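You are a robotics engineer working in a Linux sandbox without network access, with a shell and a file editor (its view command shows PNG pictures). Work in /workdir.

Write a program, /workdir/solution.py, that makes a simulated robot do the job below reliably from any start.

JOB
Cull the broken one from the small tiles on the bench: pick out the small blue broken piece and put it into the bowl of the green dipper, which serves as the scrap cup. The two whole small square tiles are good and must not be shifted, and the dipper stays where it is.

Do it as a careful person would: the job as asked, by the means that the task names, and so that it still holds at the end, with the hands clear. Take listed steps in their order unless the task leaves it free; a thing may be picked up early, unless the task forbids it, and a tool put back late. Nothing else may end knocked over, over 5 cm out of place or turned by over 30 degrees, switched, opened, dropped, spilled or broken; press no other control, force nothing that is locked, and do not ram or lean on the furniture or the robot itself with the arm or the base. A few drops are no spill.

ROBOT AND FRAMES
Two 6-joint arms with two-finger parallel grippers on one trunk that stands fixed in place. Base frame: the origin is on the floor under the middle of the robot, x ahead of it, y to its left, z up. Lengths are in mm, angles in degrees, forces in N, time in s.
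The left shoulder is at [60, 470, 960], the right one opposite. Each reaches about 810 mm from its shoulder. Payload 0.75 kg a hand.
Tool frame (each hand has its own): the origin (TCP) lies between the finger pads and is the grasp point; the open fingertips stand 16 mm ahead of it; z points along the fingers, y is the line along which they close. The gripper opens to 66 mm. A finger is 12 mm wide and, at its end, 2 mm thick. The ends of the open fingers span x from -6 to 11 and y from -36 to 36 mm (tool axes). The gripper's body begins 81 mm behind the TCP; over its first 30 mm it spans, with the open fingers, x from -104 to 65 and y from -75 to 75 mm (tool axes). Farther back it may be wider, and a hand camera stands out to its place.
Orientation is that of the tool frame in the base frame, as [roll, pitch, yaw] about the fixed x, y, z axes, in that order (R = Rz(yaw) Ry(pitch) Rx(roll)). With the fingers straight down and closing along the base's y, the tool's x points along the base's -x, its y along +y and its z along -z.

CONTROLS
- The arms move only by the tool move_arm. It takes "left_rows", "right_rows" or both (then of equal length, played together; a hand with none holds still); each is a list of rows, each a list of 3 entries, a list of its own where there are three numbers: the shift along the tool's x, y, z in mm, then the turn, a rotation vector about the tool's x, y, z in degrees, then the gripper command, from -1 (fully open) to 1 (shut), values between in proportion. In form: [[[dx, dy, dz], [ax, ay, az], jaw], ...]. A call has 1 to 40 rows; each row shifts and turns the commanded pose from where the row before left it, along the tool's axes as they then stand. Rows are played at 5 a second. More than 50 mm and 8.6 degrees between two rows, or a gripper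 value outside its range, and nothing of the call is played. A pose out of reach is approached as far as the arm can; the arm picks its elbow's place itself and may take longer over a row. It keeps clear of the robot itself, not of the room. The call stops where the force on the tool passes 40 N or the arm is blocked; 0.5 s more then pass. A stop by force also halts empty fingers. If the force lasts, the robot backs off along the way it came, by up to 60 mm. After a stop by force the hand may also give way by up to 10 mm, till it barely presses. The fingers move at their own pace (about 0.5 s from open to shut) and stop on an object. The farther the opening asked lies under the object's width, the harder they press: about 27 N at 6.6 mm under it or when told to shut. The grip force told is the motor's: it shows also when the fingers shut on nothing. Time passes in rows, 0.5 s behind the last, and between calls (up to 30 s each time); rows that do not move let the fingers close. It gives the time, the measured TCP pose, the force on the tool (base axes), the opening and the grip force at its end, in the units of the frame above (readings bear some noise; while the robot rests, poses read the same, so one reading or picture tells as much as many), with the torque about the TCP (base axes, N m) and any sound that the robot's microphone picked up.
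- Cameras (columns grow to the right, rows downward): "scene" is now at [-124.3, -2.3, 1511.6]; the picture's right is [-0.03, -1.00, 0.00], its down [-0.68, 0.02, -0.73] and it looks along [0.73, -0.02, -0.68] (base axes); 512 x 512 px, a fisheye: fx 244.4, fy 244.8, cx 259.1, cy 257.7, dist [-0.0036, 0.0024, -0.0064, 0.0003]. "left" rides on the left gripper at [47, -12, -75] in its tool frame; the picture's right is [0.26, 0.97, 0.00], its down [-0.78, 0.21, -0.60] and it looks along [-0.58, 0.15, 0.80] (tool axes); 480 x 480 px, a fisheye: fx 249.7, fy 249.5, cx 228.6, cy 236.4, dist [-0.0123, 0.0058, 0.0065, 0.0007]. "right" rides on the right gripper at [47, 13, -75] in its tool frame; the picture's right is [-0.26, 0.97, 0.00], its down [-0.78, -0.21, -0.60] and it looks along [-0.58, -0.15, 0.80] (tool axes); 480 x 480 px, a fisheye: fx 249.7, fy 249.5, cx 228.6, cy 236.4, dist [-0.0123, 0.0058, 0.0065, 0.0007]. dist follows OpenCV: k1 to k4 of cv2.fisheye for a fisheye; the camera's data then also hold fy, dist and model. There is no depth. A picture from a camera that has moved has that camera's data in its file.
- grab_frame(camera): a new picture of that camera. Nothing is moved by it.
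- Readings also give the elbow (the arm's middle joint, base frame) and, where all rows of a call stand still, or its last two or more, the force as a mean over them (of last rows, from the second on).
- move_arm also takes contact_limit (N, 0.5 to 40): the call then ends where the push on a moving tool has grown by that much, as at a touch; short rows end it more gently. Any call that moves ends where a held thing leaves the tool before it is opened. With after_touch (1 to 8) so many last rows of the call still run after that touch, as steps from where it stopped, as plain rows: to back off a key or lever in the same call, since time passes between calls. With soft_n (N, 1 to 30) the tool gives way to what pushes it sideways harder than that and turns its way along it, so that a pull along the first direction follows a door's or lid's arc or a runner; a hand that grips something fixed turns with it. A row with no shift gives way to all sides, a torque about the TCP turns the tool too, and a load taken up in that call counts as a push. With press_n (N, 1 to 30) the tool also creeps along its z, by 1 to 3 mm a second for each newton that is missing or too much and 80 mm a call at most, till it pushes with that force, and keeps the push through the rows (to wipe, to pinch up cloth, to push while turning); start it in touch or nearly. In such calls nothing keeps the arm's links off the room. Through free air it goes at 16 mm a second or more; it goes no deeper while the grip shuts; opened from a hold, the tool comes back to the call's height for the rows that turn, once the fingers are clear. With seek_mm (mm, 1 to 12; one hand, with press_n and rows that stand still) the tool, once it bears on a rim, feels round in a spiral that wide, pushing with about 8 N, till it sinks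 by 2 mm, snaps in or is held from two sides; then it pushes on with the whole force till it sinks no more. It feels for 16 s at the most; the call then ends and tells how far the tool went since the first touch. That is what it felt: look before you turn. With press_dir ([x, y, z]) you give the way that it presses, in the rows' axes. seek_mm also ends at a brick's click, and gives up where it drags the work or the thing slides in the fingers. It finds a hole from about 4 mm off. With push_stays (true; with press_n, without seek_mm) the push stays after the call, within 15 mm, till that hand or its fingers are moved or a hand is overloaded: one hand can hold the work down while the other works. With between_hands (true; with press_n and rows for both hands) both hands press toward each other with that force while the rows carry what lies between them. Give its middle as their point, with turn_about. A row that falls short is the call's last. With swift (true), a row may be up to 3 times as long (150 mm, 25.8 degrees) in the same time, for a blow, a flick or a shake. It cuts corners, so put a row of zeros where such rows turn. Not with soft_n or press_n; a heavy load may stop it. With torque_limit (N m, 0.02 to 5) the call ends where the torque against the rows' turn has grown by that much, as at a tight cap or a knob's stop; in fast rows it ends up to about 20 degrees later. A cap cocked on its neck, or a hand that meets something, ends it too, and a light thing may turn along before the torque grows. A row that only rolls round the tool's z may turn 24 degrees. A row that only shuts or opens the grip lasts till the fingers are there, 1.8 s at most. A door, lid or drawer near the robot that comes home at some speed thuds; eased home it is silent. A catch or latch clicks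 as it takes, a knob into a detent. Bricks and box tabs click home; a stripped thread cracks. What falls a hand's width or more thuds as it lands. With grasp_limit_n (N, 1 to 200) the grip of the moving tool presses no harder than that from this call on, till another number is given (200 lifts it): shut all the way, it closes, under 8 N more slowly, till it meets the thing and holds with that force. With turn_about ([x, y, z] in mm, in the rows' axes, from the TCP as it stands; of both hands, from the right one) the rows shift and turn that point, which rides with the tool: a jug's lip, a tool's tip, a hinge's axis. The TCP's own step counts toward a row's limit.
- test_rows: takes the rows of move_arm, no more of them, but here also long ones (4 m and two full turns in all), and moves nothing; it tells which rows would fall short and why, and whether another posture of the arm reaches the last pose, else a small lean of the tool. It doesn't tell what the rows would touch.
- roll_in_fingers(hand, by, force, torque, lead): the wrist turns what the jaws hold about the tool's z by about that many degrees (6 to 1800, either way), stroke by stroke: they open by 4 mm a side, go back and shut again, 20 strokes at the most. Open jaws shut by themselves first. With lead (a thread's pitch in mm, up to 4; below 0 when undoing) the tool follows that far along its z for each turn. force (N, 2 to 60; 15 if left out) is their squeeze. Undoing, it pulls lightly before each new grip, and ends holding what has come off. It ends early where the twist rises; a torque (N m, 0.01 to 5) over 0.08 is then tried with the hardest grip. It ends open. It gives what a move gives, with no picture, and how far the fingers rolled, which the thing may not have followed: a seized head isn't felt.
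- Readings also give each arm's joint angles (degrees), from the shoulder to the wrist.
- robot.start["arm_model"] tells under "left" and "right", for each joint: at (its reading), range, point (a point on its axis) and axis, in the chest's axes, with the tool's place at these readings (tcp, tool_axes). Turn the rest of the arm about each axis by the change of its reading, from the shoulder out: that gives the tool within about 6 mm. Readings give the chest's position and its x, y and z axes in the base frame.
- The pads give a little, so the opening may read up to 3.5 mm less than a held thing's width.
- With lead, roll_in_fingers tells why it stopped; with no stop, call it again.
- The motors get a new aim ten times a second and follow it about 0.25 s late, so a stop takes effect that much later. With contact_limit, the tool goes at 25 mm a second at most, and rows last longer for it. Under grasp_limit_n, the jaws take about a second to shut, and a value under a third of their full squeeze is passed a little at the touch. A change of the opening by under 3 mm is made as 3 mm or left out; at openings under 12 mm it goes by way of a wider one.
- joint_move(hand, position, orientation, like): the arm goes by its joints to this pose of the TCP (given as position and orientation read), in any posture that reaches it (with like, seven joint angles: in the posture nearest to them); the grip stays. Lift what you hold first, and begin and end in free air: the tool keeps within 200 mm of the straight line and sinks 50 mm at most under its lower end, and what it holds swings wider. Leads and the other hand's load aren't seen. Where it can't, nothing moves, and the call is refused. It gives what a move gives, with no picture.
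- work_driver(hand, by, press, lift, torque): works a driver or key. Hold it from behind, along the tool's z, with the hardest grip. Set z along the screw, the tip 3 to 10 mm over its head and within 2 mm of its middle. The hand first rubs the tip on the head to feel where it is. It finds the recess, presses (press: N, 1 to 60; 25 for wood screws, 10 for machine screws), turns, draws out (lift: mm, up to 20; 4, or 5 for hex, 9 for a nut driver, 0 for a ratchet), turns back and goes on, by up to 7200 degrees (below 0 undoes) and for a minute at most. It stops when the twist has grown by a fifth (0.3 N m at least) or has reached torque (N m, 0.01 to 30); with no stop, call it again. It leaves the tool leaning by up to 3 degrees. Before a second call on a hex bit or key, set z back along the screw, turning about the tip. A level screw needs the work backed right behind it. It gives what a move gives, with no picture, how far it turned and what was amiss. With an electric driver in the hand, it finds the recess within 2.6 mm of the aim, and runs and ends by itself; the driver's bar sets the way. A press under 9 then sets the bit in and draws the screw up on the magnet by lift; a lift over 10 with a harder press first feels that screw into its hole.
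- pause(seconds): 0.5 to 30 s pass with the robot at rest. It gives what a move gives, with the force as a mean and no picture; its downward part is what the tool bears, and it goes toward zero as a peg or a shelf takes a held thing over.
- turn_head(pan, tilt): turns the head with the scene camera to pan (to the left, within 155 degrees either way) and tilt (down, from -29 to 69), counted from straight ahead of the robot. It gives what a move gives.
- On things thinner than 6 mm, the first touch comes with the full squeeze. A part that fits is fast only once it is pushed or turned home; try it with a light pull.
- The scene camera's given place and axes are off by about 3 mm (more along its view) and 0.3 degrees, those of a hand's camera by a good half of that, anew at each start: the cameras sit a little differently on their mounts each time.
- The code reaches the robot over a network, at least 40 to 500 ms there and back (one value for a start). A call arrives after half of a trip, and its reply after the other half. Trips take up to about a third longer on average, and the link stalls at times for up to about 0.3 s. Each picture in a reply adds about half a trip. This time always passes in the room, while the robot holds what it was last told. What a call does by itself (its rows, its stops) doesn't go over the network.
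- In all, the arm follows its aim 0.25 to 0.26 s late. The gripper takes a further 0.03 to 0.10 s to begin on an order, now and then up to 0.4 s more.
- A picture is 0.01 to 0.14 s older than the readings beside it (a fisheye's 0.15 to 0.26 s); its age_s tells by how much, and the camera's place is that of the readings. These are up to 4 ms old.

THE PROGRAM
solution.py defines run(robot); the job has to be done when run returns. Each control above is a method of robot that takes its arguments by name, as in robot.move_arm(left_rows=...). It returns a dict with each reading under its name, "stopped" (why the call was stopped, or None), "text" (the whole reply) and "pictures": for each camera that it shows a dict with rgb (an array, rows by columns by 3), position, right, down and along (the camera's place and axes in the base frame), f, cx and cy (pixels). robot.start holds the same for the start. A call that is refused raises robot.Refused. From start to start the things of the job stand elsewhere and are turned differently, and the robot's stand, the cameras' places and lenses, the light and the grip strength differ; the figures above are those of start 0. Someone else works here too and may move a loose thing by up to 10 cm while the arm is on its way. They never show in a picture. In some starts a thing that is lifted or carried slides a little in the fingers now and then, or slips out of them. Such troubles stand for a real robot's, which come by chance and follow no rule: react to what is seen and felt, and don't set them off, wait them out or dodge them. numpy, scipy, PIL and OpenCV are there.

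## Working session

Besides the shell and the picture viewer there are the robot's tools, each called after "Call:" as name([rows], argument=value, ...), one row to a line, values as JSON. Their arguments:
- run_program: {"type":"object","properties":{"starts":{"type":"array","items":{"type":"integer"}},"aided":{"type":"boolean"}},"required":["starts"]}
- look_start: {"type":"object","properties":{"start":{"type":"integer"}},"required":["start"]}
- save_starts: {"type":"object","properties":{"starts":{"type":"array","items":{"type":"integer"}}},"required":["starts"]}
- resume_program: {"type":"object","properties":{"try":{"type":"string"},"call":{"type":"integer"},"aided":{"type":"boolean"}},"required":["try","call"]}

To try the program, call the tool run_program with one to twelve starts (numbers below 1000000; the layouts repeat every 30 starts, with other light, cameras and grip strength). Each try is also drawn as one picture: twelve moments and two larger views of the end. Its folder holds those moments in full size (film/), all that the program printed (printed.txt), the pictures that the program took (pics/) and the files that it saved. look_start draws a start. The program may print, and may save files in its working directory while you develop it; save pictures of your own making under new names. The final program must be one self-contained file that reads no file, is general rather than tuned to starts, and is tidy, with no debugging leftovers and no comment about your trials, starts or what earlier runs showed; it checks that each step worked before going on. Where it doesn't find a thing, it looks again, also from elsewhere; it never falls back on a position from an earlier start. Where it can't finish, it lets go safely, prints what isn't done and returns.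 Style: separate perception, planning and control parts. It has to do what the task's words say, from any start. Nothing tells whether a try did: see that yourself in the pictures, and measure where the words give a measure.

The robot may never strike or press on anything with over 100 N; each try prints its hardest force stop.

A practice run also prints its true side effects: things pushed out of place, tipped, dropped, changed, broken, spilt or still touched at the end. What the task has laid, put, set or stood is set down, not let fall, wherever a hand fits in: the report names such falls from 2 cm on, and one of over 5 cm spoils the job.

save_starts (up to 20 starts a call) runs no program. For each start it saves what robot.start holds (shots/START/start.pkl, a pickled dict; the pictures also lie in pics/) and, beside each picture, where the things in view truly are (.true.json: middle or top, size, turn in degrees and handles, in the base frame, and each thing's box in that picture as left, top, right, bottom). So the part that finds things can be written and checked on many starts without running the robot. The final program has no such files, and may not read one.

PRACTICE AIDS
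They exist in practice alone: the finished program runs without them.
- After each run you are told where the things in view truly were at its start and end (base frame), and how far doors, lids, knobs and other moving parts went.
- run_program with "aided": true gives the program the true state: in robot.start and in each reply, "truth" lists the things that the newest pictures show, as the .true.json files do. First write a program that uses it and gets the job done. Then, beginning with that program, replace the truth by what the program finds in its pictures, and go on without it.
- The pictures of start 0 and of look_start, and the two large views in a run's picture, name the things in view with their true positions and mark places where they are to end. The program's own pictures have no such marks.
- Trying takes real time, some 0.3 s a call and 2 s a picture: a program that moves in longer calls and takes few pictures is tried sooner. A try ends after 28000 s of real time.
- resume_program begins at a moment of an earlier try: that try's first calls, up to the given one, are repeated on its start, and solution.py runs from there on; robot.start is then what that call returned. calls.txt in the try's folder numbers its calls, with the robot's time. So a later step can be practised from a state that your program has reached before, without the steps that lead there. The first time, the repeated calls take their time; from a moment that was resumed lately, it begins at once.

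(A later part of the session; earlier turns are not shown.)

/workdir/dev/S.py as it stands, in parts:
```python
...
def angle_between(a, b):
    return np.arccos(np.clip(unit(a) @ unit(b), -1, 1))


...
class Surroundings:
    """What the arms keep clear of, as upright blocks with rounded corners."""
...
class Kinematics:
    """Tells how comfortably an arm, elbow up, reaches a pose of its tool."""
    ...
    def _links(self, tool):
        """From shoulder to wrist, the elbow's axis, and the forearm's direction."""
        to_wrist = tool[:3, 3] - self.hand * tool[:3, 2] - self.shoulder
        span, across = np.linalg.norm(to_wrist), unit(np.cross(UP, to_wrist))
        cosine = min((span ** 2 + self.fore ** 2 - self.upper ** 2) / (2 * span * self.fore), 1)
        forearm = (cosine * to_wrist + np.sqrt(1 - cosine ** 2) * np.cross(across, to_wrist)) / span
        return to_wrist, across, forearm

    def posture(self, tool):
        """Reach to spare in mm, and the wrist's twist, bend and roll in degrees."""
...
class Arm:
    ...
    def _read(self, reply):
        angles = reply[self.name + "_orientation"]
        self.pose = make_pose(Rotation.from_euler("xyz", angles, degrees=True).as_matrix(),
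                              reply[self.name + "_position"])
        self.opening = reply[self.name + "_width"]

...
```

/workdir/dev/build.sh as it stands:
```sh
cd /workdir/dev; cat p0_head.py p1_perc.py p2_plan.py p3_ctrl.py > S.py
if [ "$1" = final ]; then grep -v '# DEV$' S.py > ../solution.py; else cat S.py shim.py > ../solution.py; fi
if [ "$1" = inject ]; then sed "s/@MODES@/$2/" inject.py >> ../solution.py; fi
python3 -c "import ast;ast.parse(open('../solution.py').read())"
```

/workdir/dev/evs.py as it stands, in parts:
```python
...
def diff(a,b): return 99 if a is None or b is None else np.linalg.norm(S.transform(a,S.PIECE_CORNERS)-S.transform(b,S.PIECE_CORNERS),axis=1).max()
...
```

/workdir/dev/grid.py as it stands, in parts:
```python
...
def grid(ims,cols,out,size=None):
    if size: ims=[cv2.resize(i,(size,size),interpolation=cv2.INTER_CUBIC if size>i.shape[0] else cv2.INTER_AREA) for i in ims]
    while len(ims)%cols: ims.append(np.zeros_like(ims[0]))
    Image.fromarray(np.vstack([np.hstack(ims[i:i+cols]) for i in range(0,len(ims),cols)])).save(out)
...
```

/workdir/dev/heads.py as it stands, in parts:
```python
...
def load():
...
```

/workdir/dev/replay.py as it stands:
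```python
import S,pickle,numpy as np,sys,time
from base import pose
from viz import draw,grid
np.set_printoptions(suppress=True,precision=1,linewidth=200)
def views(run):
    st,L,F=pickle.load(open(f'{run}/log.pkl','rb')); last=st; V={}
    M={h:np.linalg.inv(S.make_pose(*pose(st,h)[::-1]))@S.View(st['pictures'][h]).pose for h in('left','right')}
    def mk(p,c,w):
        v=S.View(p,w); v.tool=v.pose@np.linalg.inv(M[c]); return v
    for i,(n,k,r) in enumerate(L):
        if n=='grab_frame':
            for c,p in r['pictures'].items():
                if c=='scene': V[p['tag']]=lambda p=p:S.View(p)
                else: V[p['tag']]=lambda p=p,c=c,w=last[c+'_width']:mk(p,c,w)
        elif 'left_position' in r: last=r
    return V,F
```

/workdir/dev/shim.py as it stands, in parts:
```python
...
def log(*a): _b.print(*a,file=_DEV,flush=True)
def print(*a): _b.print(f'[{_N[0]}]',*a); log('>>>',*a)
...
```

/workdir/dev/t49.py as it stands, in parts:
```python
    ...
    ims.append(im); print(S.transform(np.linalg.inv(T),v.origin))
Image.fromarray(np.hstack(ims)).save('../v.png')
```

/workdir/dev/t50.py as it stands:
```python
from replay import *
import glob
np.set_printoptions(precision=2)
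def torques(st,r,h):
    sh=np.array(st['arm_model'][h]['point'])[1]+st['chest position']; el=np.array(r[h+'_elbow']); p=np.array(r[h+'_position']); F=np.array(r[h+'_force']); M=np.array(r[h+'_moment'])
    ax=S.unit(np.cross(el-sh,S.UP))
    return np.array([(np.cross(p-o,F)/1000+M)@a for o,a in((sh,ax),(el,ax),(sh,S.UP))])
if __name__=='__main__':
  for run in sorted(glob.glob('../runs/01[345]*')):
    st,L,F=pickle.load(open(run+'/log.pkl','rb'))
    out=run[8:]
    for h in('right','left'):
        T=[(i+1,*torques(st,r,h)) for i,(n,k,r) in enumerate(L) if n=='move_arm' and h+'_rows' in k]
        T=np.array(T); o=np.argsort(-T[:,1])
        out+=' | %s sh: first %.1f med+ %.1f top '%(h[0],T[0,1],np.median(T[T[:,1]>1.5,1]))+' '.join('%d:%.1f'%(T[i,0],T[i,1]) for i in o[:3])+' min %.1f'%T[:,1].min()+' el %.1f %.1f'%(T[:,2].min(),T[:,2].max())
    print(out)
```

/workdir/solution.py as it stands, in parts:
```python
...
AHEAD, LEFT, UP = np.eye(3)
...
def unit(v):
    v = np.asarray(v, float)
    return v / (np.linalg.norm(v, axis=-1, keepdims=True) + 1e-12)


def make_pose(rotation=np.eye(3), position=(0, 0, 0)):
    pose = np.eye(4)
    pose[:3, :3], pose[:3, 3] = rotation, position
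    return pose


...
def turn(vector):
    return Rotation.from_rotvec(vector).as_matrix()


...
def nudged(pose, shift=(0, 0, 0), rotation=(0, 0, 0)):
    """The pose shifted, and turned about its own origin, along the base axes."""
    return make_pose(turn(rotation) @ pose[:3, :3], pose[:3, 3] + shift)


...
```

```bash
cd /workdir/dev; cat > t51.py <<'E'
from t50 import *
import re
for spec in sys.argv[1:]:
    run,a,b=spec.split(','); run='../runs/'+run; a,b=int(a),int(b)
    st,L,F=pickle.load(open(run+'/log.pkl','rb')); on=False; print('==',run)
    for l in open(run+'/dev.txt'):
        m=re.match(r' (\d+) t=\S+ (\w+)',l); t=''
        if m:
            i=int(m[1]); on=a<=i<=b; t=str(torques(st,L[i-1][2],m[2]).round(1))
            if on:
                k=L[i-1][1][m[2]+'_rows']; R=S.Rotation.from_euler('xyz',L[i-1][2][m[2]+'_orientation'],degrees=True).as_matrix(); t+=' cmd '+str((R@np.sum([x[0] for x in k],0)).round())
        if on: print(re.sub(r' q \[.*?\]','',l.rstrip())[:150],t)
E
python3 t51.py 013_start73,20,36 015_start197,20,36 014_start163,26,38 015_start182,17,26 013_start82,66,74 013_start75,56,62 015_start187,20,33
```

```text
== ../runs/013_start73
 20 t=50.4 right n=5 [500.6, -184.0, 927.6] F [4.9, 4.8, 4.8] w 60.0 0.0 [2.4 2.8 0.7] cmd [ -0.  -3. -21.]
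 21 t=52.0 right n=3 [500.1, -185.4, 925.5] F [-18.1, -12.1, -3.8] w 60.0 0.0 [-2.4 -6.1 -0.1] cmd [ 1. -1. -2.]
 22 t=53.5 right n=3 [502.0, -185.8, 924.9] F [-11.6, -6.9, -0.3] w 60.0 0.1 [-0.9 -3.7  0.2] cmd [1. 1. 1.]
 23 t=55.0 right n=3 [502.6, -185.7, 926.1] F [-18.0, -12.0, -3.6] w 60.0 0.1 [-2.3 -6.  -0.2] cmd [-0.  1.  1.]
   [24r] track_resting_piece q=0.76 (array([ 499.1, -179.3,  888.7]), array([-0.1,  0.5,  0.4])) [-0.4 -0.1  0.2] 
      gap 22 miss [-0.6 -1.5  0.4] 
 25 t=58.3 right n=5 [505.0, -184.2, 909.6] F [1.9, 0.8, 5.8] w 60.0 0.0 [ 2.9  2.  -0.2] cmd [  0.  -2. -22.]
 26 t=59.9 right n=3 [502.4, -185.8, 900.9] F [4.6, 4.3, 5.3] w 60.0 0.0 [2.8 2.9 0.6] cmd [-2. -1. -5.]
 27 t=61.4 right n=3 [502.2, -186.7, 901.5] F [-12.1, -6.9, -1.9] w 60.0 0.0 [-1.5 -3.9  0.4] cmd [1. 1. 4.]
 28 t=62.9 right n=3 [502.8, -186.0, 904.7] F [-15.4, -10.2, -2.3] w 60.0 0.1 [-1.9 -5.2 -0.1] cmd [1. 1. 3.]
   [29r] track_resting_piece q=0.83 (array([ 499.5, -173. ,  883.8]), array([ 0.4,  6.3, -4.9])) [-1.6 -4.  -0.9] 
      gap 0 miss [ 6.3 -1.  -4. ] 
 30 t=66.2 right n=3 [504.6, -183.4, 902.6] F [11.2, 5.9, 10.8] w 60.4 0.9 [ 5.7  6.  -0.5] cmd [-0.  6. -5.]
 31 t=67.8 right n=3 [505.5, -181.1, 903.1] F [10.5, 2.9, 12.3] w 60.2 0.7 [ 6.4  5.9 -1.6] cmd [-2.  5. -3.]
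 32 t=69.3 right n=3 [505.1, -180.9, 903.1] F [9.6, -0.1, 12.0] w 59.7 0.0 [ 6.2  5.2 -2.7] cmd [-3.  3. -3.]
 33 t=70.9 right n=3 [504.8, -180.8, 903.0] F [1.7, -7.3, 10.0] w 59.3 0.0 [ 5.1  2.3 -3.4] cmd [-3.  2. -3.]
   [34r] track_resting_piece q=0.95 (array([ 502.1, -174. ,  887.8]), array([ 2.6, -1. ,  4. ])) [2.1 4.1 0.1] 
      gap 0 miss [-1.3  1.   0.3] 
 35 t=73.8 right n=3 [499.1, -173.6, 901.7] F [-3.7, -6.3, 7.3] w 44.4 32.6 [ 3.4  0.3 -1.6] cmd [0. 0. 0.]
 36 t=75.9 right n=6 [480.5, -171.4, 945.2] F [0.9, -1.3, -8.5] w 44.4 32.9 [-4.  -2.3 -0.8] cmd [-7.  1. 75.]
   [37r] track_held_piece q=0.84 (array([ 479.4, -165.3,  928.1]), array([ 1.5, -0.3, -2.5])) [ 3.3  1.7 -0.9] 
== ../runs/015_start197
 20 t=44.3 right n=5 [503.0, -154.0, 932.7] F [-9.5, -6.0, -0.3] w 60.0 0.0 [-0.2 -2.5  0.3] cmd [ -3.   8. -17.]
 21 t=45.5 right n=3 [499.8, -152.4, 928.5] F [-17.9, -12.9, -3.0] w 60.0 0.0 [-2. -6. -0.] cmd [-2.  2. -3.]
 22 t=46.8 right n=3 [500.7, -151.3, 929.2] F [-16.8, -10.7, -2.6] w 60.0 0.1 [-2.2 -5.8  0.7] cmd [1. 1. 1.]
   [23r] track_resting_piece q=0.82 (array([ 498.5, -137.3,  887.8]), array([1.4, 0.8, 0.5])) [ 0.  -1.4 -0.3] 
      gap 25 miss [0.  0.6 1.2] 
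 24 t=49.1 right n=4 [503.5, -148.0, 920.4] F [-3.8, -3.0, 3.5] w 60.0 0.1 [ 1.4 -0.4 -0.1] cmd [  1.   3. -12.]
 25 t=50.3 right n=3 [502.3, -147.3, 917.2] F [-5.6, -3.6, 2.2] w 60.0 0.0 [ 1.2 -0.7  0.2] cmd [-1. -0. -3.]
   [26r] track_resting_piece q=0.97 (array([ 497.8, -136.2,  888. ]), array([-0.7,  1.1,  0.3])) [0.2 0.8 0.2] 
      gap 12 miss [-0.3 -0.7  0.9] 
 27 t=52.3 right n=3 [502.2, -146.6, 911.5] F [1.9, 1.3, 5.4] w 60.0 0.1 [2.7 2.  0. ] cmd [-0.  1. -7.]
 28 t=53.5 right n=3 [502.6, -145.5, 907.7] F [0.6, -0.9, 4.7] w 60.0 0.0 [ 2.3  1.2 -0.5] cmd [ 0.  1. -4.]
 29 t=54.8 right n=3 [502.8, -144.9, 906.3] F [2.5, 0.9, 5.2] w 60.0 0.0 [ 2.7  2.  -0.3] cmd [ 0.  1. -2.]
   [30r] track_resting_piece q=0.98 (array([ 498.8, -135.8,  888.4]), array([1.1, 0.4, 0.4])) [-0.  -0.4 -0.2] 
      gap 0 miss [-0.1 -0.5  0.3] 
 31 t=57.0 right n=3 [502.8, -144.3, 905.3] F [9.9, 5.1, 10.9] w 42.8 33.1 [ 6.   5.8 -0.9] cmd [0. 0. 0.]
 32 t=58.8 right n=6 [490.4, -147.3, 950.5] F [1.6, 0.5, -8.5] w 42.8 33.2 [-4.3 -2.  -0.3] cmd [-7.  1. 75.]
   [33r] track_held_piece q=0.92 (array([ 485.4, -137. ,  932. ]), array([-1.2,  1.4, -1. ])) [ 1.1  2.6 -2.2] 
>>> INJECT A 
 34 t=61.6 right n=3 [490.3, -146.9, 951.7] F [1.2, 1.7, 0.7] w 62.8 0.1 [0.4 0.7 0.3] cmd [0. 0. 0.]
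 35 t=63.2 right n=3 [490.2, -146.9, 949.9] F [8.0, 4.7, 1.7] w 0.0 24.2 [ 0.8  2.4 -0.5] cmd [0. 0. 0.]
 36 t=67.2 right n=15 [510.2, -38.8, 1023.9] F [2.9, 1.4, 5.4] w 0.0 23.8 [ 2.9  2.4 -0.4] cmd [20. 64. 74.]
== ../runs/014_start163
 26 t=49.4 right n=4 [505.2, -191.2, 921.5] F [-8.1, -5.6, 2.7] w 59.8 0.2 [ 0.7 -2.1 -0.2] cmd [  1.   1. -10.]
 27 t=50.6 right n=3 [504.9, -190.6, 914.7] F [-15.9, -9.5, -1.2] w 59.8 0.2 [-1.1 -5.1  0.2] cmd [-1. -0. -5.]
 28 t=51.8 right n=3 [504.9, -190.6, 915.2] F [-13.1, -5.6, -1.3] w 59.8 0.0 [-1.  -4.   1.1] cmd [-0. -1.  2.]
   [29r] track_resting_piece q=0.85 (array([ 501.2, -180.1,  887.5]), array([0.1, 0.2, 0.4])) [-0.4  0.9  0.5] 
      gap 12 miss [ 2.  -0.1  1.8] 
 30 t=53.9 right n=3 [505.9, -190.1, 912.0] F [-7.0, -4.3, 3.1] w 59.8 0.0 [ 0.9 -1.6  0.1] cmd [ 0.  2. -6.]
 31 t=55.1 right n=3 [507.4, -189.6, 909.2] F [-1.6, -2.6, 4.3] w 59.8 0.1 [ 1.8  0.3 -0.7] cmd [ 0.  1. -4.]
 32 t=56.3 right n=3 [508.3, -189.2, 907.2] F [-0.1, -0.8, 4.2] w 59.8 0.1 [ 1.9  0.9 -0.3] cmd [ 0.  1. -2.]
 33 t=57.4 right n=3 [507.7, -188.3, 905.2] F [0.7, -0.3, 5.4] w 59.8 0.1 [ 2.6  1.6 -0.3] cmd [ 0.  1. -2.]
   [34r] track_resting_piece q=0.84 (array([ 501.2, -180. ,  887. ]), array([ 0. ,  0.1, -0.5])) [ 0.  -0.1  0. ] 
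      gap 0 miss [ 2.5 -2.6 -0.1] 
 35 t=59.8 right n=3 [507.6, -187.9, 904.4] F [6.5, 3.9, 8.9] w 43.0 26.0 [4.6 4.4 0.1] cmd [0. 0. 0.]
 36 t=61.6 right n=6 [495.4, -188.8, 952.8] F [1.2, 0.6, -7.4] w 43.0 26.1 [-3.5 -1.7 -0.1] cmd [-7.  1. 75.]
   [37r] track_held_piece q=0.90 (array([ 492.8, -177.8,  934.1]), array([ 1.5,  2.5, -1. ])) [1.1 2.7 1.7] 
 38 t=66.5 right n=17 [508.2, -58.8, 1019.2] F [3.1, 0.9, 4.7] w 42.7 24.4 [ 2.4  2.  -0.6] cmd [22. 86. 77.]
== ../runs/015_start182
 17 t=42.7 right n=7 [554.4, -152.9, 949.2] F [-22.7, -12.0, -4.4] w 60.1 0.0 [-2.6 -5.3  1.2] cmd [ 11. -17. -30.]
 18 t=44.1 right n=3 [555.3, -154.3, 949.4] F [-17.5, -9.5, -3.2] w 60.1 0.1 [-1.6 -3.8  0.7] cmd [ 0. -1. -1.]
 19 t=45.5 right n=3 [555.2, -155.2, 948.5] F [-14.2, -7.7, -1.5] w 60.1 0.0 [-0.7 -2.8  0.7] cmd [-1.  0. -1.]
   [20r] track_resting_piece q=0.88 (array([ 549.2, -135.8,  885.5]), array([-1.2,  1.6, -0.5])) [ 0.3 -2.7  0.6] 
      gap 45 miss [ 3.  -1.3 -1. ] 
 21 t=48.5 right n=5 [554.6, -148.3, 932.5] F [8.7, 2.9, 7.3] w 60.1 0.0 [ 4.1  3.5 -1.2] cmd [ -1.   7. -20.]
 22 t=49.9 right n=3 [552.8, -148.5, 921.4] F [13.0, 6.0, 8.1] w 60.1 0.1 [ 4.9  4.8 -1.1] cmd [-2. -0. -4.]
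 23 t=51.3 right n=3 [550.7, -149.5, 920.1] F [-21.3, -12.1, -7.2] w 60.1 0.1 [-4.7 -6.4  0.8] cmd [ 0. -0.  7.]
 24 t=52.9 right n=4 [552.9, -149.5, 921.3] F [15.8, 8.8, 2.2] w 60.1 0.1 [ 1.5  3.6 -0.6] cmd [2. 1. 8.]
   [25r] track_resting_piece q=0.88 (array([ 549.2, -134.4,  886.6]), array([-0. ,  1.4,  1.1])) [-0.3  0.1  0.3] 
      gap 25 miss [3.6 1.2 7.3] 
 26 t=55.3 right n=3 [553.6, -144.9, 908.4] F [32.3, 19.4, 2.7] w 60.1 0.1 [ 3.1  8.3 -0.9] cmd [ 1.  5. -5.]
== ../runs/013_start82
 66 t=141.8 left n=6 [487.7, 53.1, 946.9] F [2.1, -2.9, 4.7] w 17.1 33.0 [ 2.4  2.  -0.3] cmd [  5.  -3. -28.]
 67 t=143.2 left n=3 [487.7, 54.3, 939.1] F [-13.7, 14.4, -3.3] w 17.1 33.0 [-2.3 -5.1  0.4] cmd [-0.  1. -3.]
 68 t=144.6 left n=3 [488.0, 54.3, 942.1] F [-19.2, 18.2, -5.2] w 17.1 32.9 [-3.2 -6.7 -0.2] cmd [-0. -0.  4.]
   [69l] track_held_piece q=0.92 (array([494.4,  50.6, 923.1]), array([0.1, 0.2, 1.1])) [-0.2  0.5  0.7] 
        tilt 20 to -28 
   [69l] find_bowl q=0.62 (array([494.4,  50.8, 922.7]), array([-0. ,  1.3, -1. ])) [ 0.1 -0.  -0. ] 
      plan 20.3 7.1 [ 36.   9.  71. 158.] [14. 71.] 
      gap 20 miss [ 0.1  0.6 -1.3] 
 70 t=147.6 left n=5 [493.3, 51.8, 925.6] F [2.0, -3.4, 5.6] w 17.1 32.9 [ 3.1  2.4 -0.6] cmd [  5.  -1. -21.]
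 71 t=149.0 left n=3 [492.3, 53.5, 917.0] F [14.7, -15.5, 9.9] w 17.1 32.9 [ 6.4  7.7 -0.6] cmd [-1.  2. -4.]
 72 t=150.4 left n=3 [491.8, 56.4, 919.5] F [-11.3, 11.1, -4.9] w 17.1 33.1 [-3.2 -4.8  0.1] cmd [0. 0. 5.]
        tilt 20 to -27 
   [73l] find_bowl q=0.54 (array([494.8,  52.2, 921.9]), array([ 0.4,  1.4, -0.8])) [-0.1  0.4  0.1] 
 74 t=152.7 left n=3 [492.1, 56.4, 919.8] F [-11.6, 11.5, -3.5] w 25.2 0.1 [-2.4 -4.4  0.1] cmd [0. 0. 0.]
== ../runs/013_start75
 56 t=134.0 right n=3 [470.7, -246.9, 892.1] F [1.5, 1.8, 4.6] w 59.8 0.1 [2.1 1.7 0.3] cmd [ 0. -4. -4.]
   [57r] track_resting_piece q=0.92 (array([ 471.8, -268.3,  855.1]), array([ 0.2, -0.3,  0.2])) [-1.2 -0.7 -0.3] 
      gap 22 miss [ 1.  -3.3 -0.2] 
 58 t=136.9 right n=5 [471.5, -252.2, 871.9] F [3.5, 2.6, 7.9] w 59.8 0.0 [3.7 3.  0.2] cmd [ -0.  -5. -22.]
 59 t=138.2 right n=3 [471.5, -252.0, 871.8] F [6.7, 4.4, 13.0] w 59.8 0.0 [6.1 5.2 0.3] cmd [-1.  1. -1.]
   [60r] track_resting_piece q=0.95 (array([ 471.9, -268.4,  855.7]), array([ 0.2, -0.1,  0.6])) [1.8 2.9 0.5] 
      gap 0 miss [-0.6 -0.4 -0.9] 
 61 t=140.5 right n=3 [470.7, -251.1, 870.8] F [5.3, 4.4, 11.1] w 44.4 23.0 [5.4 4.6 0.6] cmd [0. 0. 0.]
 62 t=142.4 right n=6 [455.6, -256.7, 920.4] F [-1.3, -2.8, -9.6] w 43.4 20.1 [-4.1 -2.9 -0.7] cmd [-7.  1. 75.]
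   [63r] track_held_piece q=0.93 (array([ 458.4, -276. ,  903.3]), array([ 0.8, -1.7, -1.8])) [-1.4  0.5 -1.2] 
== ../runs/015_start187
 20 t=48.2 right n=5 [458.8, -193.1, 934.9] F [3.7, 0.8, 6.0] w 60.1 0.1 [ 2.6  2.5 -0.5] cmd [ -2.   8. -18.]
 21 t=49.6 right n=3 [454.9, -194.3, 927.5] F [5.8, 2.6, 5.2] w 60.1 0.1 [ 2.4  3.1 -0.4] cmd [-3. -1. -4.]
 22 t=50.9 right n=3 [454.6, -194.1, 927.3] F [0.2, -0.1, 1.0] w 60.1 0.0 [ 0.5  0.4 -0.1] cmd [1. 0. 4.]
 23 t=52.3 right n=3 [454.4, -194.5, 927.1] F [-1.9, -1.5, -2.5] w 60.1 0.1 [-1.2 -1.4 -0.1] cmd [ 1. -0.  4.]
   [24r] track_resting_piece q=0.93 (array([ 451.3, -178.6,  890. ]), array([ 0.1, -0.3,  0.5])) [-0.4  0.3 -0.1] 
      gap 25 miss [2.7 1.  4. ] 
 25 t=55.0 right n=4 [455.2, -190.9, 927.7] F [-7.5, -5.6, 1.3] w 60.1 0.1 [-0.  -2.6 -0. ] cmd [ 1.  5. -8.]
 26 t=56.5 right n=4 [456.7, -189.4, 924.4] F [-6.7, -5.1, 6.7] w 60.1 0.1 [ 3.2 -0.1 -0.3] cmd [ 1.  0. -9.]
 27 t=57.9 right n=3 [457.0, -189.7, 924.1] F [-18.4, -11.2, 6.8] w 60.1 0.0 [ 3.9 -2.7  0.2] cmd [-1. -1. -5.]
 28 t=59.2 right n=3 [457.2, -189.7, 924.0] F [-13.6, -6.2, 12.5] w 60.1 0.1 [6.5 0.6 0.8] cmd [-1. -1. -5.]
   [29r] track_resting_piece q=0.90 (array([ 451.6, -178.4,  889.7]), array([ 0.3,  0.2, -0.3])) [ 0.1 -0.5  0.1] 
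      gap 12 miss [-0.9 -2.1 -5. ] 
 30 t=61.7 right n=4 [459.9, -187.9, 923.1] F [-5.3, -3.7, 21.3] w 60.1 0.1 [11.3  6.  -0.5] cmd [ -1.   3. -11.]
 31 t=63.2 right n=4 [456.4, -187.9, 900.9] F [5.1, 0.9, 14.5] w 59.8 0.1 [ 6.6  5.3 -0.9] cmd [ -2.   1. -10.]
   [32r] track_resting_piece q=0.95 (array([ 452.5, -178.4,  890.2]), array([ 0.9, -0. ,  0.5])) [-0.1  0.9  1.1] 
      gap 0 miss [3.7 1.  6.3] 
 33 t=66.1 right n=6 [448.3, -199.5, 910.5] F [-0.3, 1.6, -10.0] w 60.1 0.1 [-4.3 -2.4  0.6] cmd [  2. -11.  44.]
```

```bash
cd /workdir/dev; grep -n "gap 20" -A12 ../runs/014_start84/dev.txt | cut -c1-170 | tail -16; sh build.sh; cat >> ../solution.py <<'E'

def _run(robot):
    import builtins
    class R:
        pass
    st=dict(robot.start); 
    h='left'; sh=np.array([60,470,960.])
    def pose(r): return make_pose(Rotation.from_euler('xyz',r[h+'_orientation'],degrees=True).as_matrix(),r[h+'_position'])
    def tq(r):
        p=np.array(r[h+'_position'])-sh
        return (np.cross(p,r[h+'_force'])/1000+r[h+'_moment'])@unit(np.cross(p,UP))
    T0=pose(st); builtins.print('start',T0[:3,3],tq(st),T0[:3,2].round(2),st[h+'_joint angles'])
    jaw=1-2*25/66
    def show(r): builtins.print(((pose(r)-T0)[:3,3]@T0[:3,:3]).round(1),(pose(r)-T0)[:3,3].round(1),round(tq(r),1),r[h+'_joint angles'])
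    if SLACK:
        ax=unit(np.cross(T0[:3,3]-sh,UP)); a=np.radians((tq(st)+3)/1.2)
        G=make_pose(turn(ax*a),sh)@nudged(T0,-sh); step=np.linalg.inv(T0)@G
        rv=Rotation.from_matrix(step[:3,:3]).as_rotvec(degrees=True)
        show(robot.move_arm(left_rows=[[(step[:3,3]/3).tolist(),(rv/3).tolist(),jaw]]*3))
    for i in range(7):
        show(robot.move_arm(left_rows=[[[0,0,-10],[0,0,0],jaw]]))
SLACK=0
E
```

```text
91:      gap 20 miss [ 1.1 -1.6  3.2]
92- 70 t=124.0 left n=5 [509.4, 57.3, 921.5] F [-23.0, 18.5, -3.9] w 17.1 29.9 q [39 46 48 10 71 -4]   
93- 71 t=125.2 left n=3 [509.4, 57.2, 922.3] F [-22.7, 18.6, -5.4] w 17.1 29.2 q [39 46 47 10 72 -4]   
94-        tilt 24 to 71
95-   [72l] find_bowl q=0.50 (array([508.1,  52.2, 923.1]), array([ 0.9,  0.3, -0.7])) [-0.3 -0.5  0.3]
96- 73 t=126.8 left n=3 [509.6, 56.9, 922.2] F [1.6, -0.2, 2.9] w 25.1 0.1 q [39 46 47 10 72 -4]   
97- 74 t=129.2 left n=9 [499.8, 76.3, 975.2] F [0.5, -0.8, -7.3] w 25.1 0.0 q [38 41 45 10 80 -3]   
98- 75 t=130.6 left n=3 [499.7, 76.5, 981.3] F [-6.2, 3.9, -7.9] w 65.7 0.0 q [38 41 44 10 81 -3]   
99-        tilt 23 to 58
100-   [76l] find_bowl q=0.92 (array([513.5,  43.3, 922.6]), array([ 6.4, -8.5, -1.1])) [ 2.   3.4 -1.7]
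101-      blue 670
102- 77 t=135.1 left n=18 [282.1, 268.5, 1138.9] F [10.8, -7.9, 7.6] w 65.7 0.0 q [ 42 -10  86   0 104  42]   
103-      peak 0.173
```

```bash
cd /workdir/dev; cat > t52.py <<'E'
from t50 import *
for run in sorted(glob.glob('../runs/%s*'%sys.argv[1])):
    st,L,F=pickle.load(open(run+'/log.pkl','rb'))
    idx=[i for i,(n,k,r) in enumerate(L) if n=='move_arm' and 'left_rows' in k and 23<r['left_width']<28]
    if not idx: continue
    i=idx[0]; r=L[i][2]; r2=L[i+1][2]
    R=S.Rotation.from_euler('xyz',r['left_orientation'],degrees=True).as_matrix()
    B=[(int(f[1][:-1]),f[4]) for f in F if f[0]=='find_bowl' and f[4] is not None]
    b=[T[:3,3] for t,T in B if t<=i+1][-2:]+[T[:3,3] for t,T in B if t>i+1][:1]
    print(run[8:],'call',i+1,'tq',torques(st,L[i-2][2],'left')[0].round(1),torques(st,r,'left')[0].round(1),'out',((np.array(r2['left_position'])-r['left_position'])@R).round(),'cmd',np.sum([x[0] for x in L[i+1][1]['left_rows']],0).round(),'bowl',np.diff(b,axis=0).round().tolist())
E
python3 t52.py 01[34]
```

```text
013_start71 call 88 tq -4.2 0.6 out [  4.   0. -60.] cmd [ -1.   0. -80.] bowl [[1.0, -1.0, -1.0], [-3.0, 2.0, -0.0]]
013_start72 call 76 tq 2.8 -2.0 out [  5.  -2. -59.] cmd [  0.   1. -80.] bowl [[0.0, 0.0, -1.0], [-3.0, 1.0, 1.0]]
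013_start73 call 113 tq 4.9 -4.2 out [ -1.   7. -65.] cmd [ -9.   6. -79.] bowl [[6.0, 13.0, -5.0], [-10.0, -10.0, 6.0]]
013_start74 call 82 tq 1.3 3.7 out [ -1.  -6. -53.] cmd [  6.  -2. -80.] bowl [[2.0, -1.0, -1.0], [-3.0, -0.0, 1.0]]
013_start75 call 106 tq -4.5 0.0 out [  6.  -1. -56.] cmd [ -2.  -1. -80.] bowl [[-1.0, -0.0, -1.0], [11.0, -2.0, -1.0]]
013_start76 call 83 tq 2.5 -3.2 out [ -5.  -3. -55.] cmd [  1.  -6. -80.] bowl [[0.0, -0.0, 0.0], [-1.0, 3.0, 1.0]]
013_start77 call 75 tq -3.5 3.2 out [  8.   1. -55.] cmd [  1.  -1. -80.] bowl [[11.0, 2.0, -2.0], [-13.0, -4.0, 4.0]]
013_start79 call 67 tq -1.9 -2.6 out [  0.  -2. -76.] cmd [ -0.  -2. -80.] bowl [[-0.0, 1.0, -1.0], [-1.0, -2.0, 2.0]]
013_start80 call 69 tq -3.4 -3.0 out [ -2. -17. -56.] cmd [ -2. -13. -79.] bowl [[1.0, 1.0, -1.0], [-9.0, -5.0, 2.0]]
013_start81 call 120 tq 1.0 -4.2 out [  8.   4. -58.] cmd [  3.  -0. -80.] bowl [[13.0, -4.0, 3.0], [-14.0, 1.0, -2.0]]
013_start82 call 74 tq -3.2 -2.4 out [  2.  -5. -62.] cmd [  5.  -4. -80.] bowl [[0.0, 1.0, -1.0], [3.0, -3.0, 2.0]]
014_start147 call 78 tq 1.1 4.1 out [ -6.   3. -53.] cmd [  4.   1. -80.] bowl [[3.0, -5.0, 1.0], [-4.0, -0.0, 0.0]]
014_start163 call 75 tq -1.7 0.6 out [  1.   2. -59.] cmd [ -5.   5. -80.] bowl [[-2.0, 0.0, -0.0], [4.0, 6.0, 2.0]]
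014_start168 call 86 tq 2.9 -3.4 out [  7.  -1. -57.] cmd [ -1.  -0. -80.] bowl [[2.0, -1.0, 0.0], [-5.0, 3.0, 0.0]]
014_start83 call 94 tq -3.2 -3.3 out [ -1.  -9. -57.] cmd [ -5. -10. -79.] bowl [[-0.0, -0.0, 0.0], [2.0, -6.0, -3.0]]
014_start84 call 73 tq -4.1 1.5 out [  5.  -1. -57.] cmd [ -3.  -3. -80.] bowl [[1.0, 0.0, -1.0], [5.0, -9.0, -0.0]]
014_start85 call 86 tq -1.2 -2.0 out [  5.  -3. -59.] cmd [ -4.   1. -80.] bowl [[2.0, -1.0, -1.0], [3.0, 1.0, -2.0]]
014_start86 call 75 tq 2.4 -0.6 out [ -0.   4. -56.] cmd [ -3.   5. -80.] bowl [[-0.0, 1.0, -2.0], [-1.0, -1.0, 3.0]]
014_start88 call 80 tq 3.3 -3.6 out [  1.   2. -59.] cmd [  8.   0. -80.] bowl [[1.0, 1.0, -1.0], [-3.0, 5.0, 1.0]]
014_start89 call 74 tq 1.6 1.2 out [  2.   1. -58.] cmd [ -1.  -0. -80.] bowl [[-1.0, 0.0, -1.0], [6.0, -7.0, -1.0]]
014_start90 call 94 tq -4.6 -3.5 out [ -2.   3. -55.] cmd [  8.  -0. -80.] bowl [[-1.0, -1.0, 0.0], [3.0, 2.0, 0.0]]
014_start91 call 76 tq 2.9 -1.3 out [  1.   2. -52.] cmd [ -4.   4. -80.] bowl [[1.0, 0.0, -1.0], [-1.0, 5.0, 2.0]]
014_start93 call 105 tq -3.6 3.0 out [  3.  -2. -57.] cmd [ -7.  -3. -80.] bowl [[-6.0, -6.0, -2.0], [13.0, 1.0, 1.0]]
```

Call:
resume_program(try="014_start147", call=78)

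```text
start 147: the program ran to its end; ended at 168 s after 7 calls; force stops 0; side effects: none; picture: runs/018_start147/film.png
truly, at the start (base frame, mm): broken tile piece middle [503.0, -183.0, 891.0], turned -90.0 degrees; green dipper middle [510.0, -30.0, 871.0], turned -79.0 degrees; small diamond tile middle [500.0, -180.0, 874.0], turned -90.0 degrees; small flower tile middle [500.0, -180.0, 858.0], turned -90.0 degrees; ladle middle [481.0, 331.0, 973.0], turned 99.0 degrees; stirring stick middle [610.0, -247.0, 1006.0], turned -115.0 degrees; slurry basin middle [533.0, 397.0, 959.0], turned -90.0 degrees
truly, at the end (base frame, mm): broken tile piece middle [510.0, -7.0, 895.0], turned -49.0 degrees; green dipper middle [513.0, -35.0, 871.0], turned -74.0 degrees; small diamond tile middle [500.0, -180.0, 874.0], turned -90.0 degrees; small flower tile middle [500.0, -180.0, 858.0], turned -90.0 degrees; rusty corner iron middle [758.0, -95.0, 1016.0], turned -78.0 degrees; grey bottle middle [774.0, 147.0, 1008.0], turned -176.0 degrees; stirring stick middle [610.0, -247.0, 1006.0], turned -115.0 degrees; ladle middle [481.0, 331.0, 973.0], turned 99.0 degrees; upturned steel tray middle [788.0, -135.0, 912.0], turned -90.0 degrees; round wooden lid middle [750.0, -220.0, 986.0], turned -90.0 degrees; slurry basin middle [533.0, 397.0, 959.0], turned -90.0 degrees; lid middle [768.0, 292.0, 1007.0], turned -176.0 degrees; grey rag middle [699.0, -314.0, 1017.0], turned -120.0 degrees; diamond sample tile middle [918.0, 72.0, 1049.0], turned -90.0 degrees
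start [506.3   6.6 912.2] 3.889742033149192 [ 0.16 -0.33 -0.93] [43.9, 52.0, 0.0, 37.9, 7.6, 69.5, 160.4]
[-4.8  1.1  4.3] [-2.4  2.  -5.8] 2.7 [43.9, 52.0, 0.0, 38.9, 7.6, 69.6, 160.4]
[-8.4  1.8  3.6] [-4.7  4.8 -6.4] 2.9 [43.8, 51.7, 0.0, 39.4, 7.6, 70.3, 160.4]
[-7.9  2.2 -7.8] [-6.7  8.   4.4] 2.3 [43.7, 50.1, 0.0, 40.4, 7.6, 70.7, 160.4]
[ -7.5   2.5 -18.5] [-8.5 11.1 14.4] 2.3 [43.7, 48.8, 0.0, 41.1, 7.6, 71.4, 160.4]
[ -7.3   2.1 -28.3] [-9.7 14.4 23.6] 1.4 [43.5, 47.7, 0.0, 41.3, 7.7, 72.3, 160.4]
[ -7.6   1.2 -37.7] [-10.6  18.1  32.2] 2.1 [43.3, 46.5, 0.0, 41.9, 7.7, 72.9, 160.3]
[ -8.3   0.4 -47.5] [-11.8  22.4  41.1] 0.1 [43.1, 45.5, 0.0, 42.0, 7.7, 74.0, 160.3]
```

```bash
cd /workdir/dev; cat > t53.py <<'E'
from t50 import *
def track(run):
    st,L,F=pickle.load(open(run+'/log.pkl','rb'))
    for h in('right','left'):
        K=S.Kinematics(st['arm_model'][h],st['chest position'],S.Surroundings())
        def ang(T):
            w,ac,f=K._links(T); u=(w-K.fore*f); return np.degrees([np.arctan2(u[2],u@S.unit(w*(1,1,0))),np.arctan2(w[1],w[0]),S.angle_between(u,f),*np.radians(K.posture(T)[1:])])
        aim=S.make_pose(*pose(st,h)[::-1]); prev=ang(aim); out=[]
        for i,(n,k,r) in enumerate(L):
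            if n=='move_arm' and h+'_rows' in k:
                if r['stopped'] or 'out of reach' in r['text']: break
                for d,a,j in k[h+'_rows']: aim=aim@S.make_pose(S.turn(np.radians(a)),d)
                P=S.make_pose(*pose(r,h)[::-1]); a=ang(P); out.append((i+1,*(a-prev),*(ang(aim)-a),torques(st,r,h)[0],*(aim-P)[:3,3])); prev=a
        yield h,np.array(out)
if __name__=='__main__':
  for run in sorted(glob.glob('../runs/01[34]*')):
    s=run[8:]
    for h,T in track(run):
        s+=' | '+h[0]
        for j in range(6):
            up=T[T[:,1+j]>.5,7+j]; dn=T[T[:,1+j]<-.5,7+j]
            s+=' [%4.1f %4.1f]'%(np.median(dn),np.median(up))
    print(s)
  for h,T in track('../runs/014_start84'):
    print(T[:,[0,1,7,3,9,13,14,15,16]].round(1))
E
python3 t53.py 2>/dev/null
```

```text
013_start71 | r [-0.4  1.4] [-0.1  0.1] [-0.3  0.4] [-0.0  0.2] [-0.3  0.1] [-0.1  0.3] | l [-0.6  1.3] [-0.2 -0.1] [-0.2  0.4] [ 0.4  0.3] [-0.3 -0.5] [-0.2 -0.2]
013_start72 | r [-0.4  1.4] [-0.1  0.1] [-0.1  0.6] [-0.1  0.3] [-0.5  0.1] [-0.2  0.2] | l [-0.6  0.6] [-0.3 -0.3] [-0.5 -0.1] [ 0.5  0.4] [-0.4 -0.2] [-0.4 -0.1]
013_start73 | r [-0.2  1.0] [-0.2  0.1] [-0.0  0.2] [-0.1  0.0] [-0.4  0.0] [-0.1  0.4] | l [-0.2  0.8] [-0.3 -0.2] [-0.0  0.6] [ 0.1  0.3] [-0.5 -0.2] [-0.2 -0.2]
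013_start74 | r [-0.3  1.6] [ 0.1  0.2] [-0.2  0.6] [-0.3  0.2] [-0.5  0.0] [-0.1  0.2] | l [-0.6  1.5] [-0.3 -0.3] [-0.5 -0.1] [ 0.3  0.5] [-0.3  0.4] [-0.7 -0.3]
013_start75 | r [-0.4  1.6] [-0.1  0.2] [-0.4  0.4] [-0.4  0.2] [-0.4  0.2] [-0.2  0.2] | l [-0.7  0.4] [-0.3 -0.3] [-1.0 -0.1] [ 0.4  0.6] [-0.1  0.3] [-0.6 -0.1]
013_start76 | r [-0.3  1.2] [ 0.1  0.3] [-0.1  0.4] [-0.6  0.0] [-0.3  0.2] [ 0.0  0.5] | l [-0.4  1.3] [-0.3 -0.2] [-0.1  0.2] [ 0.3  0.6] [-0.5  0.2] [-0.5 -0.3]
013_start77 | r [-0.4  1.6] [-0.2  0.2] [ 0.2  0.6] [-0.4  0.5] [-0.5 -0.1] [-0.2  0.2] | l [-0.4  0.9] [-0.4 -0.1] [ 0.0  0.4] [ 0.7  0.4] [-0.3 -0.2] [-0.3 -0.1]
013_start78 | r [-0.3  0.8] [-0.0  0.1] [-0.4  0.2] [-0.2 -0.1] [-0.3  0.2] [ 0.1  0.3] | l [-0.6  0.8] [-0.3 -0.2] [-0.1  0.1] [ 0.4  0.1] [ 0.2  0.2] [-0.6 -0.0]
013_start79 | r [-0.6  1.6] [ 0.1  0.5] [ 0.2  0.4] [-0.8 -0.2] [-0.4  0.1] [ 0.0  0.6] | l [-0.6  0.8] [-0.2 -0.2] [-0.7  0.3] [ 0.5  0.4] [-0.3  0.3] [-0.4 -0.2]
013_start80 | r [-0.4  1.9] [ 0.1  0.3] [-0.3  0.4] [-0.5 -0.2] [-0.4  0.0] [ 0.1  0.5] | l [-0.2  0.8] [-0.4 -0.0] [-0.2  0.2] [ 0.2  0.4] [-0.4  0.0] [-0.3  0.0]
013_start81 | r [-0.4  1.3] [ 0.0  0.2] [-0.3  0.4] [-0.2 -0.1] [-0.2  0.2] [ 0.1  0.1] | l [ 0.2  1.0] [ 0.0  0.3] [-0.2  0.1] [-1.0 -0.7] [-0.4 -0.2] [ 0.2  0.3]
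013_start82 | r [-0.3  1.5] [ 0.1  0.4] [-0.1  0.4] [-0.6 -0.1] [-0.5  0.2] [ 0.1  0.5] | l [-0.6  0.5] [-0.3 -0.1] [-0.5  0.0] [ 0.4  0.6] [-0.1  0.3] [-0.9 -0.1]
014_start147 | r [-0.5  1.4] [-0.0  0.1] [-0.5  0.2] [-0.5 -0.1] [-0.3  0.0] [-0.1  0.3] | l [-0.4  0.7] [-0.3 -0.1] [-0.1 -0.1] [ 0.5  0.5] [-0.3 -0.3] [-0.4 -0.4]
014_start163 | r [-0.4  0.9] [-0.1  0.0] [-0.1  0.2] [-0.3  0.1] [-0.3  0.1] [-0.1  0.2] | l [-0.4  0.6] [-0.3 -0.3] [-0.1  0.3] [ 0.4  0.5] [-0.5  0.0] [-0.3 -0.1]
014_start168 | r [-0.3  2.0] [-0.1  0.1] [ 0.1  0.4] [-0.1  0.1] [-0.4 -0.0] [-0.1  0.1] | l [-0.6  1.2] [-0.3 -0.1] [-0.1 -0.2] [ 0.3  0.4] [-0.6  0.0] [-0.3 -0.1]
014_start83 | r [ 0.1  0.6] [-0.1  0.2] [ 0.0  0.8] [ nan -0.1] [-0.6  0.1] [-0.2  0.2] | l [-0.0  0.8] [-0.2 -0.0] [-0.3  0.2] [ 0.4  0.5] [-0.3 -0.1] [-0.5  0.0]
014_start84 | r [ 0.1  1.8] [-0.0  0.4] [ 0.2  0.5] [-0.6  0.1] [-0.6 -0.1] [-0.2  0.4] | l [-0.5  1.8] [-0.2 -0.2] [-0.4 -0.2] [ 0.5  0.4] [-0.3  0.2] [-0.6  0.1]
014_start85 | r [-0.2  0.8] [ 0.0  0.2] [-0.1  0.1] [-0.4 -0.1] [-0.1  0.3] [-0.1  0.1] | l [-0.3  1.4] [-0.1 -0.1] [-0.1  0.3] [ 0.3  0.4] [-0.4 -0.1] [-0.1  0.0]
014_start86 | r [-0.4  1.8] [ 0.0  0.4] [-0.2  0.1] [-0.5 -0.1] [-0.2  0.0] [-0.0  0.4] | l [-0.5  1.0] [-0.4 -0.3] [-0.3  0.2] [ 0.3  0.5] [-0.4  0.1] [-0.3 -0.0]
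014_start88 | r [ 0.1  0.5] [-0.1  0.3] [ 0.3  0.5] [-0.2  0.0] [-0.5 -0.0] [-0.1  0.1] | l [-0.5  1.3] [-0.3 -0.1] [-0.6  0.2] [ 0.6  0.5] [-0.1  0.2] [-0.4 -0.2]
014_start89 | r [-0.4  1.3] [-0.0  0.5] [ 0.4  0.4] [-0.4 -0.1] [-0.4  0.2] [ 0.2  0.4] | l [-0.8  1.0] [-0.3 -0.2] [-1.0  0.2] [ 0.4  0.4] [-0.1 -0.0] [-0.5 -0.1]
014_start90 | r [-0.2  2.0] [-0.0  0.2] [-0.3  0.3] [-0.4  0.1] [-0.3  0.1] [-0.0  0.2] | l [-0.3  1.2] [-0.3 -0.1] [-0.8  0.2] [ 0.5  0.4] [-0.3  0.4] [-0.4 -0.2]
014_start91 | r [-0.3  2.0] [-0.0  0.2] [-0.1  0.4] [-0.5 -0.0] [-0.2  0.1] [ 0.0  0.3] | l [-0.3  1.5] [-0.2 -0.2] [-0.0  0.6] [ 0.1  0.3] [-0.7  0.2] [-0.1  0.1]
014_start93 | r [ 0.0  2.1] [-0.0  0.0] [ 0.5  0.4] [-0.3  0.2] [-0.5 -0.3] [ 0.0 -0.2] | l [-0.2  1.1] [-0.3  0.0] [ 0.0  0.2] [ 0.4  0.5] [-0.3 -0.2] [-0.3  0.1]
[[  1.   20.5   0.3  18.   -0.3  -0.2  -0.7  -1.7   2.8]
 [ 14.  -36.9   0.2 -18.2   1.3   2.8  -1.4  -2.1  -5.8]
 [ 16.   -0.1   0.3   0.1   1.2   2.7  -1.2  -2.5  -4.3]
 [ 17.   -6.6   0.   -4.5   0.3  -1.1   0.2  -1.5  -1.5]
 [ 18.   -0.1  -0.1  -0.7   0.1  -1.5   1.   -0.6  -1.2]
 [ 20.   -0.1   1.2   4.9   0.4   1.2   0.3  -0.3   9. ]
 [ 21.    0.1   2.1   0.1   0.2  -3.1   1.2   0.9  18.9]
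 [ 22.    0.6   2.3  -0.5   0.4  -2.8   0.9   0.3  20.1]
 [ 24.    0.1   1.6   0.7   0.6   1.3  -0.1   0.3  12.2]
 [ 25.    0.1   0.6   0.3   0.   -0.2   0.1  -0.2   5.3]
 [ 26.   -0.4  -0.   -0.7   0.   -2.2   0.7  -0.9  -1. ]
 [ 27.   -0.5  -0.2   0.    0.1   0.2   1.1  -1.5  -2.6]
 [ 29.   -0.6  -0.4   0.3   0.1   2.2  -0.8  -0.4  -5. ]
 [ 30.   -0.3  -0.6   0.4  -0.2   2.7  -0.5  -0.4  -5.2]
 [ 31.   -0.   -0.8   0.2  -0.3   3.   -0.2   0.3  -6.1]
 [ 32.   -0.4  -0.6   0.   -0.3   1.9  -0.1   0.9  -4.9]
 [ 34.   -0.   -0.6  -0.   -0.3   1.5  -0.1   0.7  -4.5]
 [ 35.    2.1   1.8  -5.9  -1.1  -4.6   1.1   2.1  23. ]
 [ 37.   -0.9   0.2  -0.3   1.    3.   -1.6   0.6  -4.4]
 [ 38.   -0.3  -0.    3.1   0.9   3.1  -1.    0.6  -4.8]
 [ 52.   -0.3   0.3   0.4   0.5  -0.3  -1.1   1.9   1. ]
 [ 53.    7.4   2.1   5.6   0.9  -0.8  -3.3  -1.9  14.6]
 [ 54.   36.9   0.5  14.6  -0.2  -0.2  -2.4  -1.3   3.4]]
[[  2.   24.9   0.4  24.4  -0.3  -0.1  -1.7   1.1   3.6]
 [  7.  -35.5  -0.9 -22.5  -1.   -1.6   0.8  -4.6  -2. ]
 [  9.    0.2   0.7   2.   -1.2  -4.5  -0.2  -3.2  15.1]
 [ 11.   35.4   0.3  20.5  -0.2   0.2  -2.6   0.4   2.5]
 [ 40.  -31.8  -0.5 -18.2  -0.   -1.    1.1  -3.5  -3.4]
 [ 42.   -0.1  -0.4  -0.1   0.1  -0.8   1.   -2.7  -3.7]
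 [ 43.   -2.2  -0.6   4.6   0.3   3.    2.    0.5  -8.4]
 [ 44.   -0.1  -0.6   0.5   0.2   2.6   2.4   1.8  -8.5]
 [ 46.   -4.7  -0.6  -3.1  -0.6  -0.7   2.4  -1.6  -2.5]
 [ 47.   -0.2  -0.3  -0.9  -0.2   0.6   1.   -1.7  -2. ]
 [ 49.   -3.1  -0.5  -1.4  -0.7  -0.2   1.7  -2.3  -1.3]
 [ 51.   -0.1  -0.5  -0.   -0.7   1.2   0.8  -3.   -0.3]
 [ 55.   -9.4   2.  -26.    0.2   2.5  -1.3   0.3  19.7]
 [ 57.    0.7   1.8   2.1  -0.6   1.9  -1.7  -0.1  21.1]
 [ 58.    0.5   2.2   0.    0.1  -0.6  -0.7   0.1  22.7]
 [ 59.    0.2   2.6  -0.    1.    1.9  -0.9   1.4  21.4]
 [ 60.    0.6   2.3   1.2   0.7   0.7  -0.3   2.   20.3]
 [ 62.    0.1   0.9   2.6   0.7   2.6  -0.9  -0.5   6.1]
 [ 63.   -0.1  -0.5   0.9  -0.5  -2.3   0.   -1.6  -2.4]
 [ 64.   -1.5  -0.5  -0.9  -0.9  -3.8   1.2  -1.2  -0. ]
 [ 66.   -1.9  -0.6  -0.3  -0.3   1.8   1.2   0.2  -5. ]
 [ 67.   -0.1  -0.5   0.5  -0.    3.2   1.4   1.7  -5.8]
 [ 68.    0.   -0.5   0.9  -0.7   3.    2.4   2.1  -1.7]
 [ 70.   -2.3  -0.1  -0.9  -0.1  -3.2   1.5   1.2  -0.4]
 [ 71.   -0.    0.4  -0.2   0.7  -4.1   0.7   0.4   0. ]
 [ 73.   -0.1   0.5  -0.2   0.9   1.5   0.5   0.7   0.1]
 [ 74.    4.4   1.8  -2.3  -1.1  -4.    1.1   1.3  24. ]
 [ 75.    0.1   1.7  -1.   -0.2  -4.2   1.2   1.1  17.9]
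 [ 77.   50.7   0.5  41.5   0.3   0.3  -2.1   1.5   1.1]]
```

```bash
cd /workdir/dev; cat > t54.py <<'E'
from t53 import *
import matplotlib; matplotlib.use('Agg'); import matplotlib.pyplot as plt
fig,ax=plt.subplots(1,2,figsize=(15,7))
for run in sorted(glob.glob('../runs/%s*'%sys.argv[1])):
    for h,T in track(run):
        if not len(T): continue
        small=abs(T[:,1])<3
        ax[0].plot(T[small,7],T[small,13],'.',ms=3); ax[1].plot(T[small,1],T[small,7],'.',ms=3)
        for t in T:
            if t[7]<-1.15 and abs(t[1])<3 or t[13]>4.6: print(run[8:],h,int(t[0]),'moved %.1f lag %.1f tq %.1f'%(t[1],t[7],t[13]))
ax[0].set(xlabel='lag',ylabel='torque',xlim=(-4,4),ylim=(-7,12)); ax[1].set(xlabel='moved',ylabel='lag',ylim=(-4,4)); ax[1].grid(); ax[0].grid()
plt.savefig('../v.png',dpi=90)
E
python3 t54.py '01[345]' 2>&1 | tail -50
```

```text
Traceback (most recent call last):
  File "/workdir/dev/t54.py", line 2, in <module>
    import matplotlib; matplotlib.use('Agg'); import matplotlib.pyplot as plt
    ^^^^^^^^^^^^^^^^^
ModuleNotFoundError: No module named 'matplotlib'
```

```bash
cd /workdir/dev; cat > t54.py <<'E'
from t53 import *
A=[]
for run in sorted(glob.glob('../runs/%s*'%sys.argv[1])):
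    for h,T in track(run):
        if not len(T): continue
        A.append(T)
        for t in T:
            if t[7]<-1.15 and abs(t[1])<3 or t[13]>4.6: print(run[8:],h,int(t[0]),'moved %.1f lag %.1f tq %.1f'%(t[1],t[7],t[13]))
A=np.vstack(A)
for lo,hi in((-60,-10),(-10,-3),(-3,-1),(-1,-.4),(-.4,-.15),(-.15,.15),(.15,.4),(.4,1),(1,3),(3,10),(10,60)):
    m=(A[:,1]>lo)&(A[:,1]<=hi); print(lo,hi,m.sum(),np.percentile(A[m,7],[2,10,25,50,75,90,98]))
E
python3 t54.py '01[345]' 2>&1 | tail -60
```

```text
013_start73 right 30 moved 2.2 lag 0.1 tq 5.7
013_start73 right 31 moved 0.0 lag -0.1 tq 6.4
013_start73 right 32 moved 0.2 lag -0.5 tq 6.2
013_start73 right 33 moved 0.0 lag -1.0 tq 5.1
013_start73 left 111 moved 0.0 lag 1.6 tq 4.9
013_start75 right 59 moved -0.0 lag -0.4 tq 6.1
013_start75 right 61 moved 0.0 lag -0.5 tq 5.4
013_start82 left 71 moved 0.2 lag -0.2 tq 6.4
014_start83 right 40 moved 0.0 lag 0.1 tq 6.5
015_start182 right 22 moved 0.1 lag 0.5 tq 4.9
015_start187 right 27 moved -0.0 lag -1.6 tq 3.9
015_start187 right 28 moved -0.0 lag -2.1 tq 6.5
015_start187 right 30 moved -0.2 lag -2.7 tq 11.3
015_start187 right 31 moved -1.9 lag -1.3 tq 6.6
015_start195 right 90 moved 0.1 lag -0.1 tq 9.1
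015_start195 right 91 moved -0.1 lag -0.6 tq 9.3
015_start195 right 92 moved 0.4 lag -1.0 tq 13.0
015_start195 right 93 moved 0.5 lag -1.5 tq 14.9
015_start195 right 94 moved 1.0 lag -2.2 tq 17.2
015_start195 right 95 moved 0.5 lag -2.5 tq 19.3
015_start197 right 31 moved -0.0 lag -0.3 tq 6.0
-60 -10 222 [-1.09 -0.82 -0.62 -0.45 -0.17  0.1   1.54]
-10 -3 176 [-0.96 -0.71 -0.58 -0.4  -0.13  0.17  2.18]
-3 -1 183 [-0.88 -0.69 -0.56 -0.39 -0.2   0.09  0.68]
-1 -0.4 239 [-0.81 -0.66 -0.54 -0.33 -0.07  0.3   1.97]
-0.4 -0.15 231 [-0.89 -0.62 -0.44 -0.26 -0.03  0.35  1.21]
-0.15 0.15 944 [-0.78 -0.5  -0.29  0.09  0.81  1.57  2.22]
0.15 0.4 120 [-0.32  0.27  0.71  1.6   1.94  2.23  2.6 ]
0.4 1 96 [-1.52 -0.07  0.9   1.72  2.    2.32  2.57]
1 3 82 [-0.75 -0.16  1.72  1.99  2.24  2.47  2.58]
3 10 97 [-0.43  0.78  1.71  1.98  2.19  2.43  2.65]
10 60 254 [-0.04  0.31  0.48  0.71  0.87  0.99  1.65]
```

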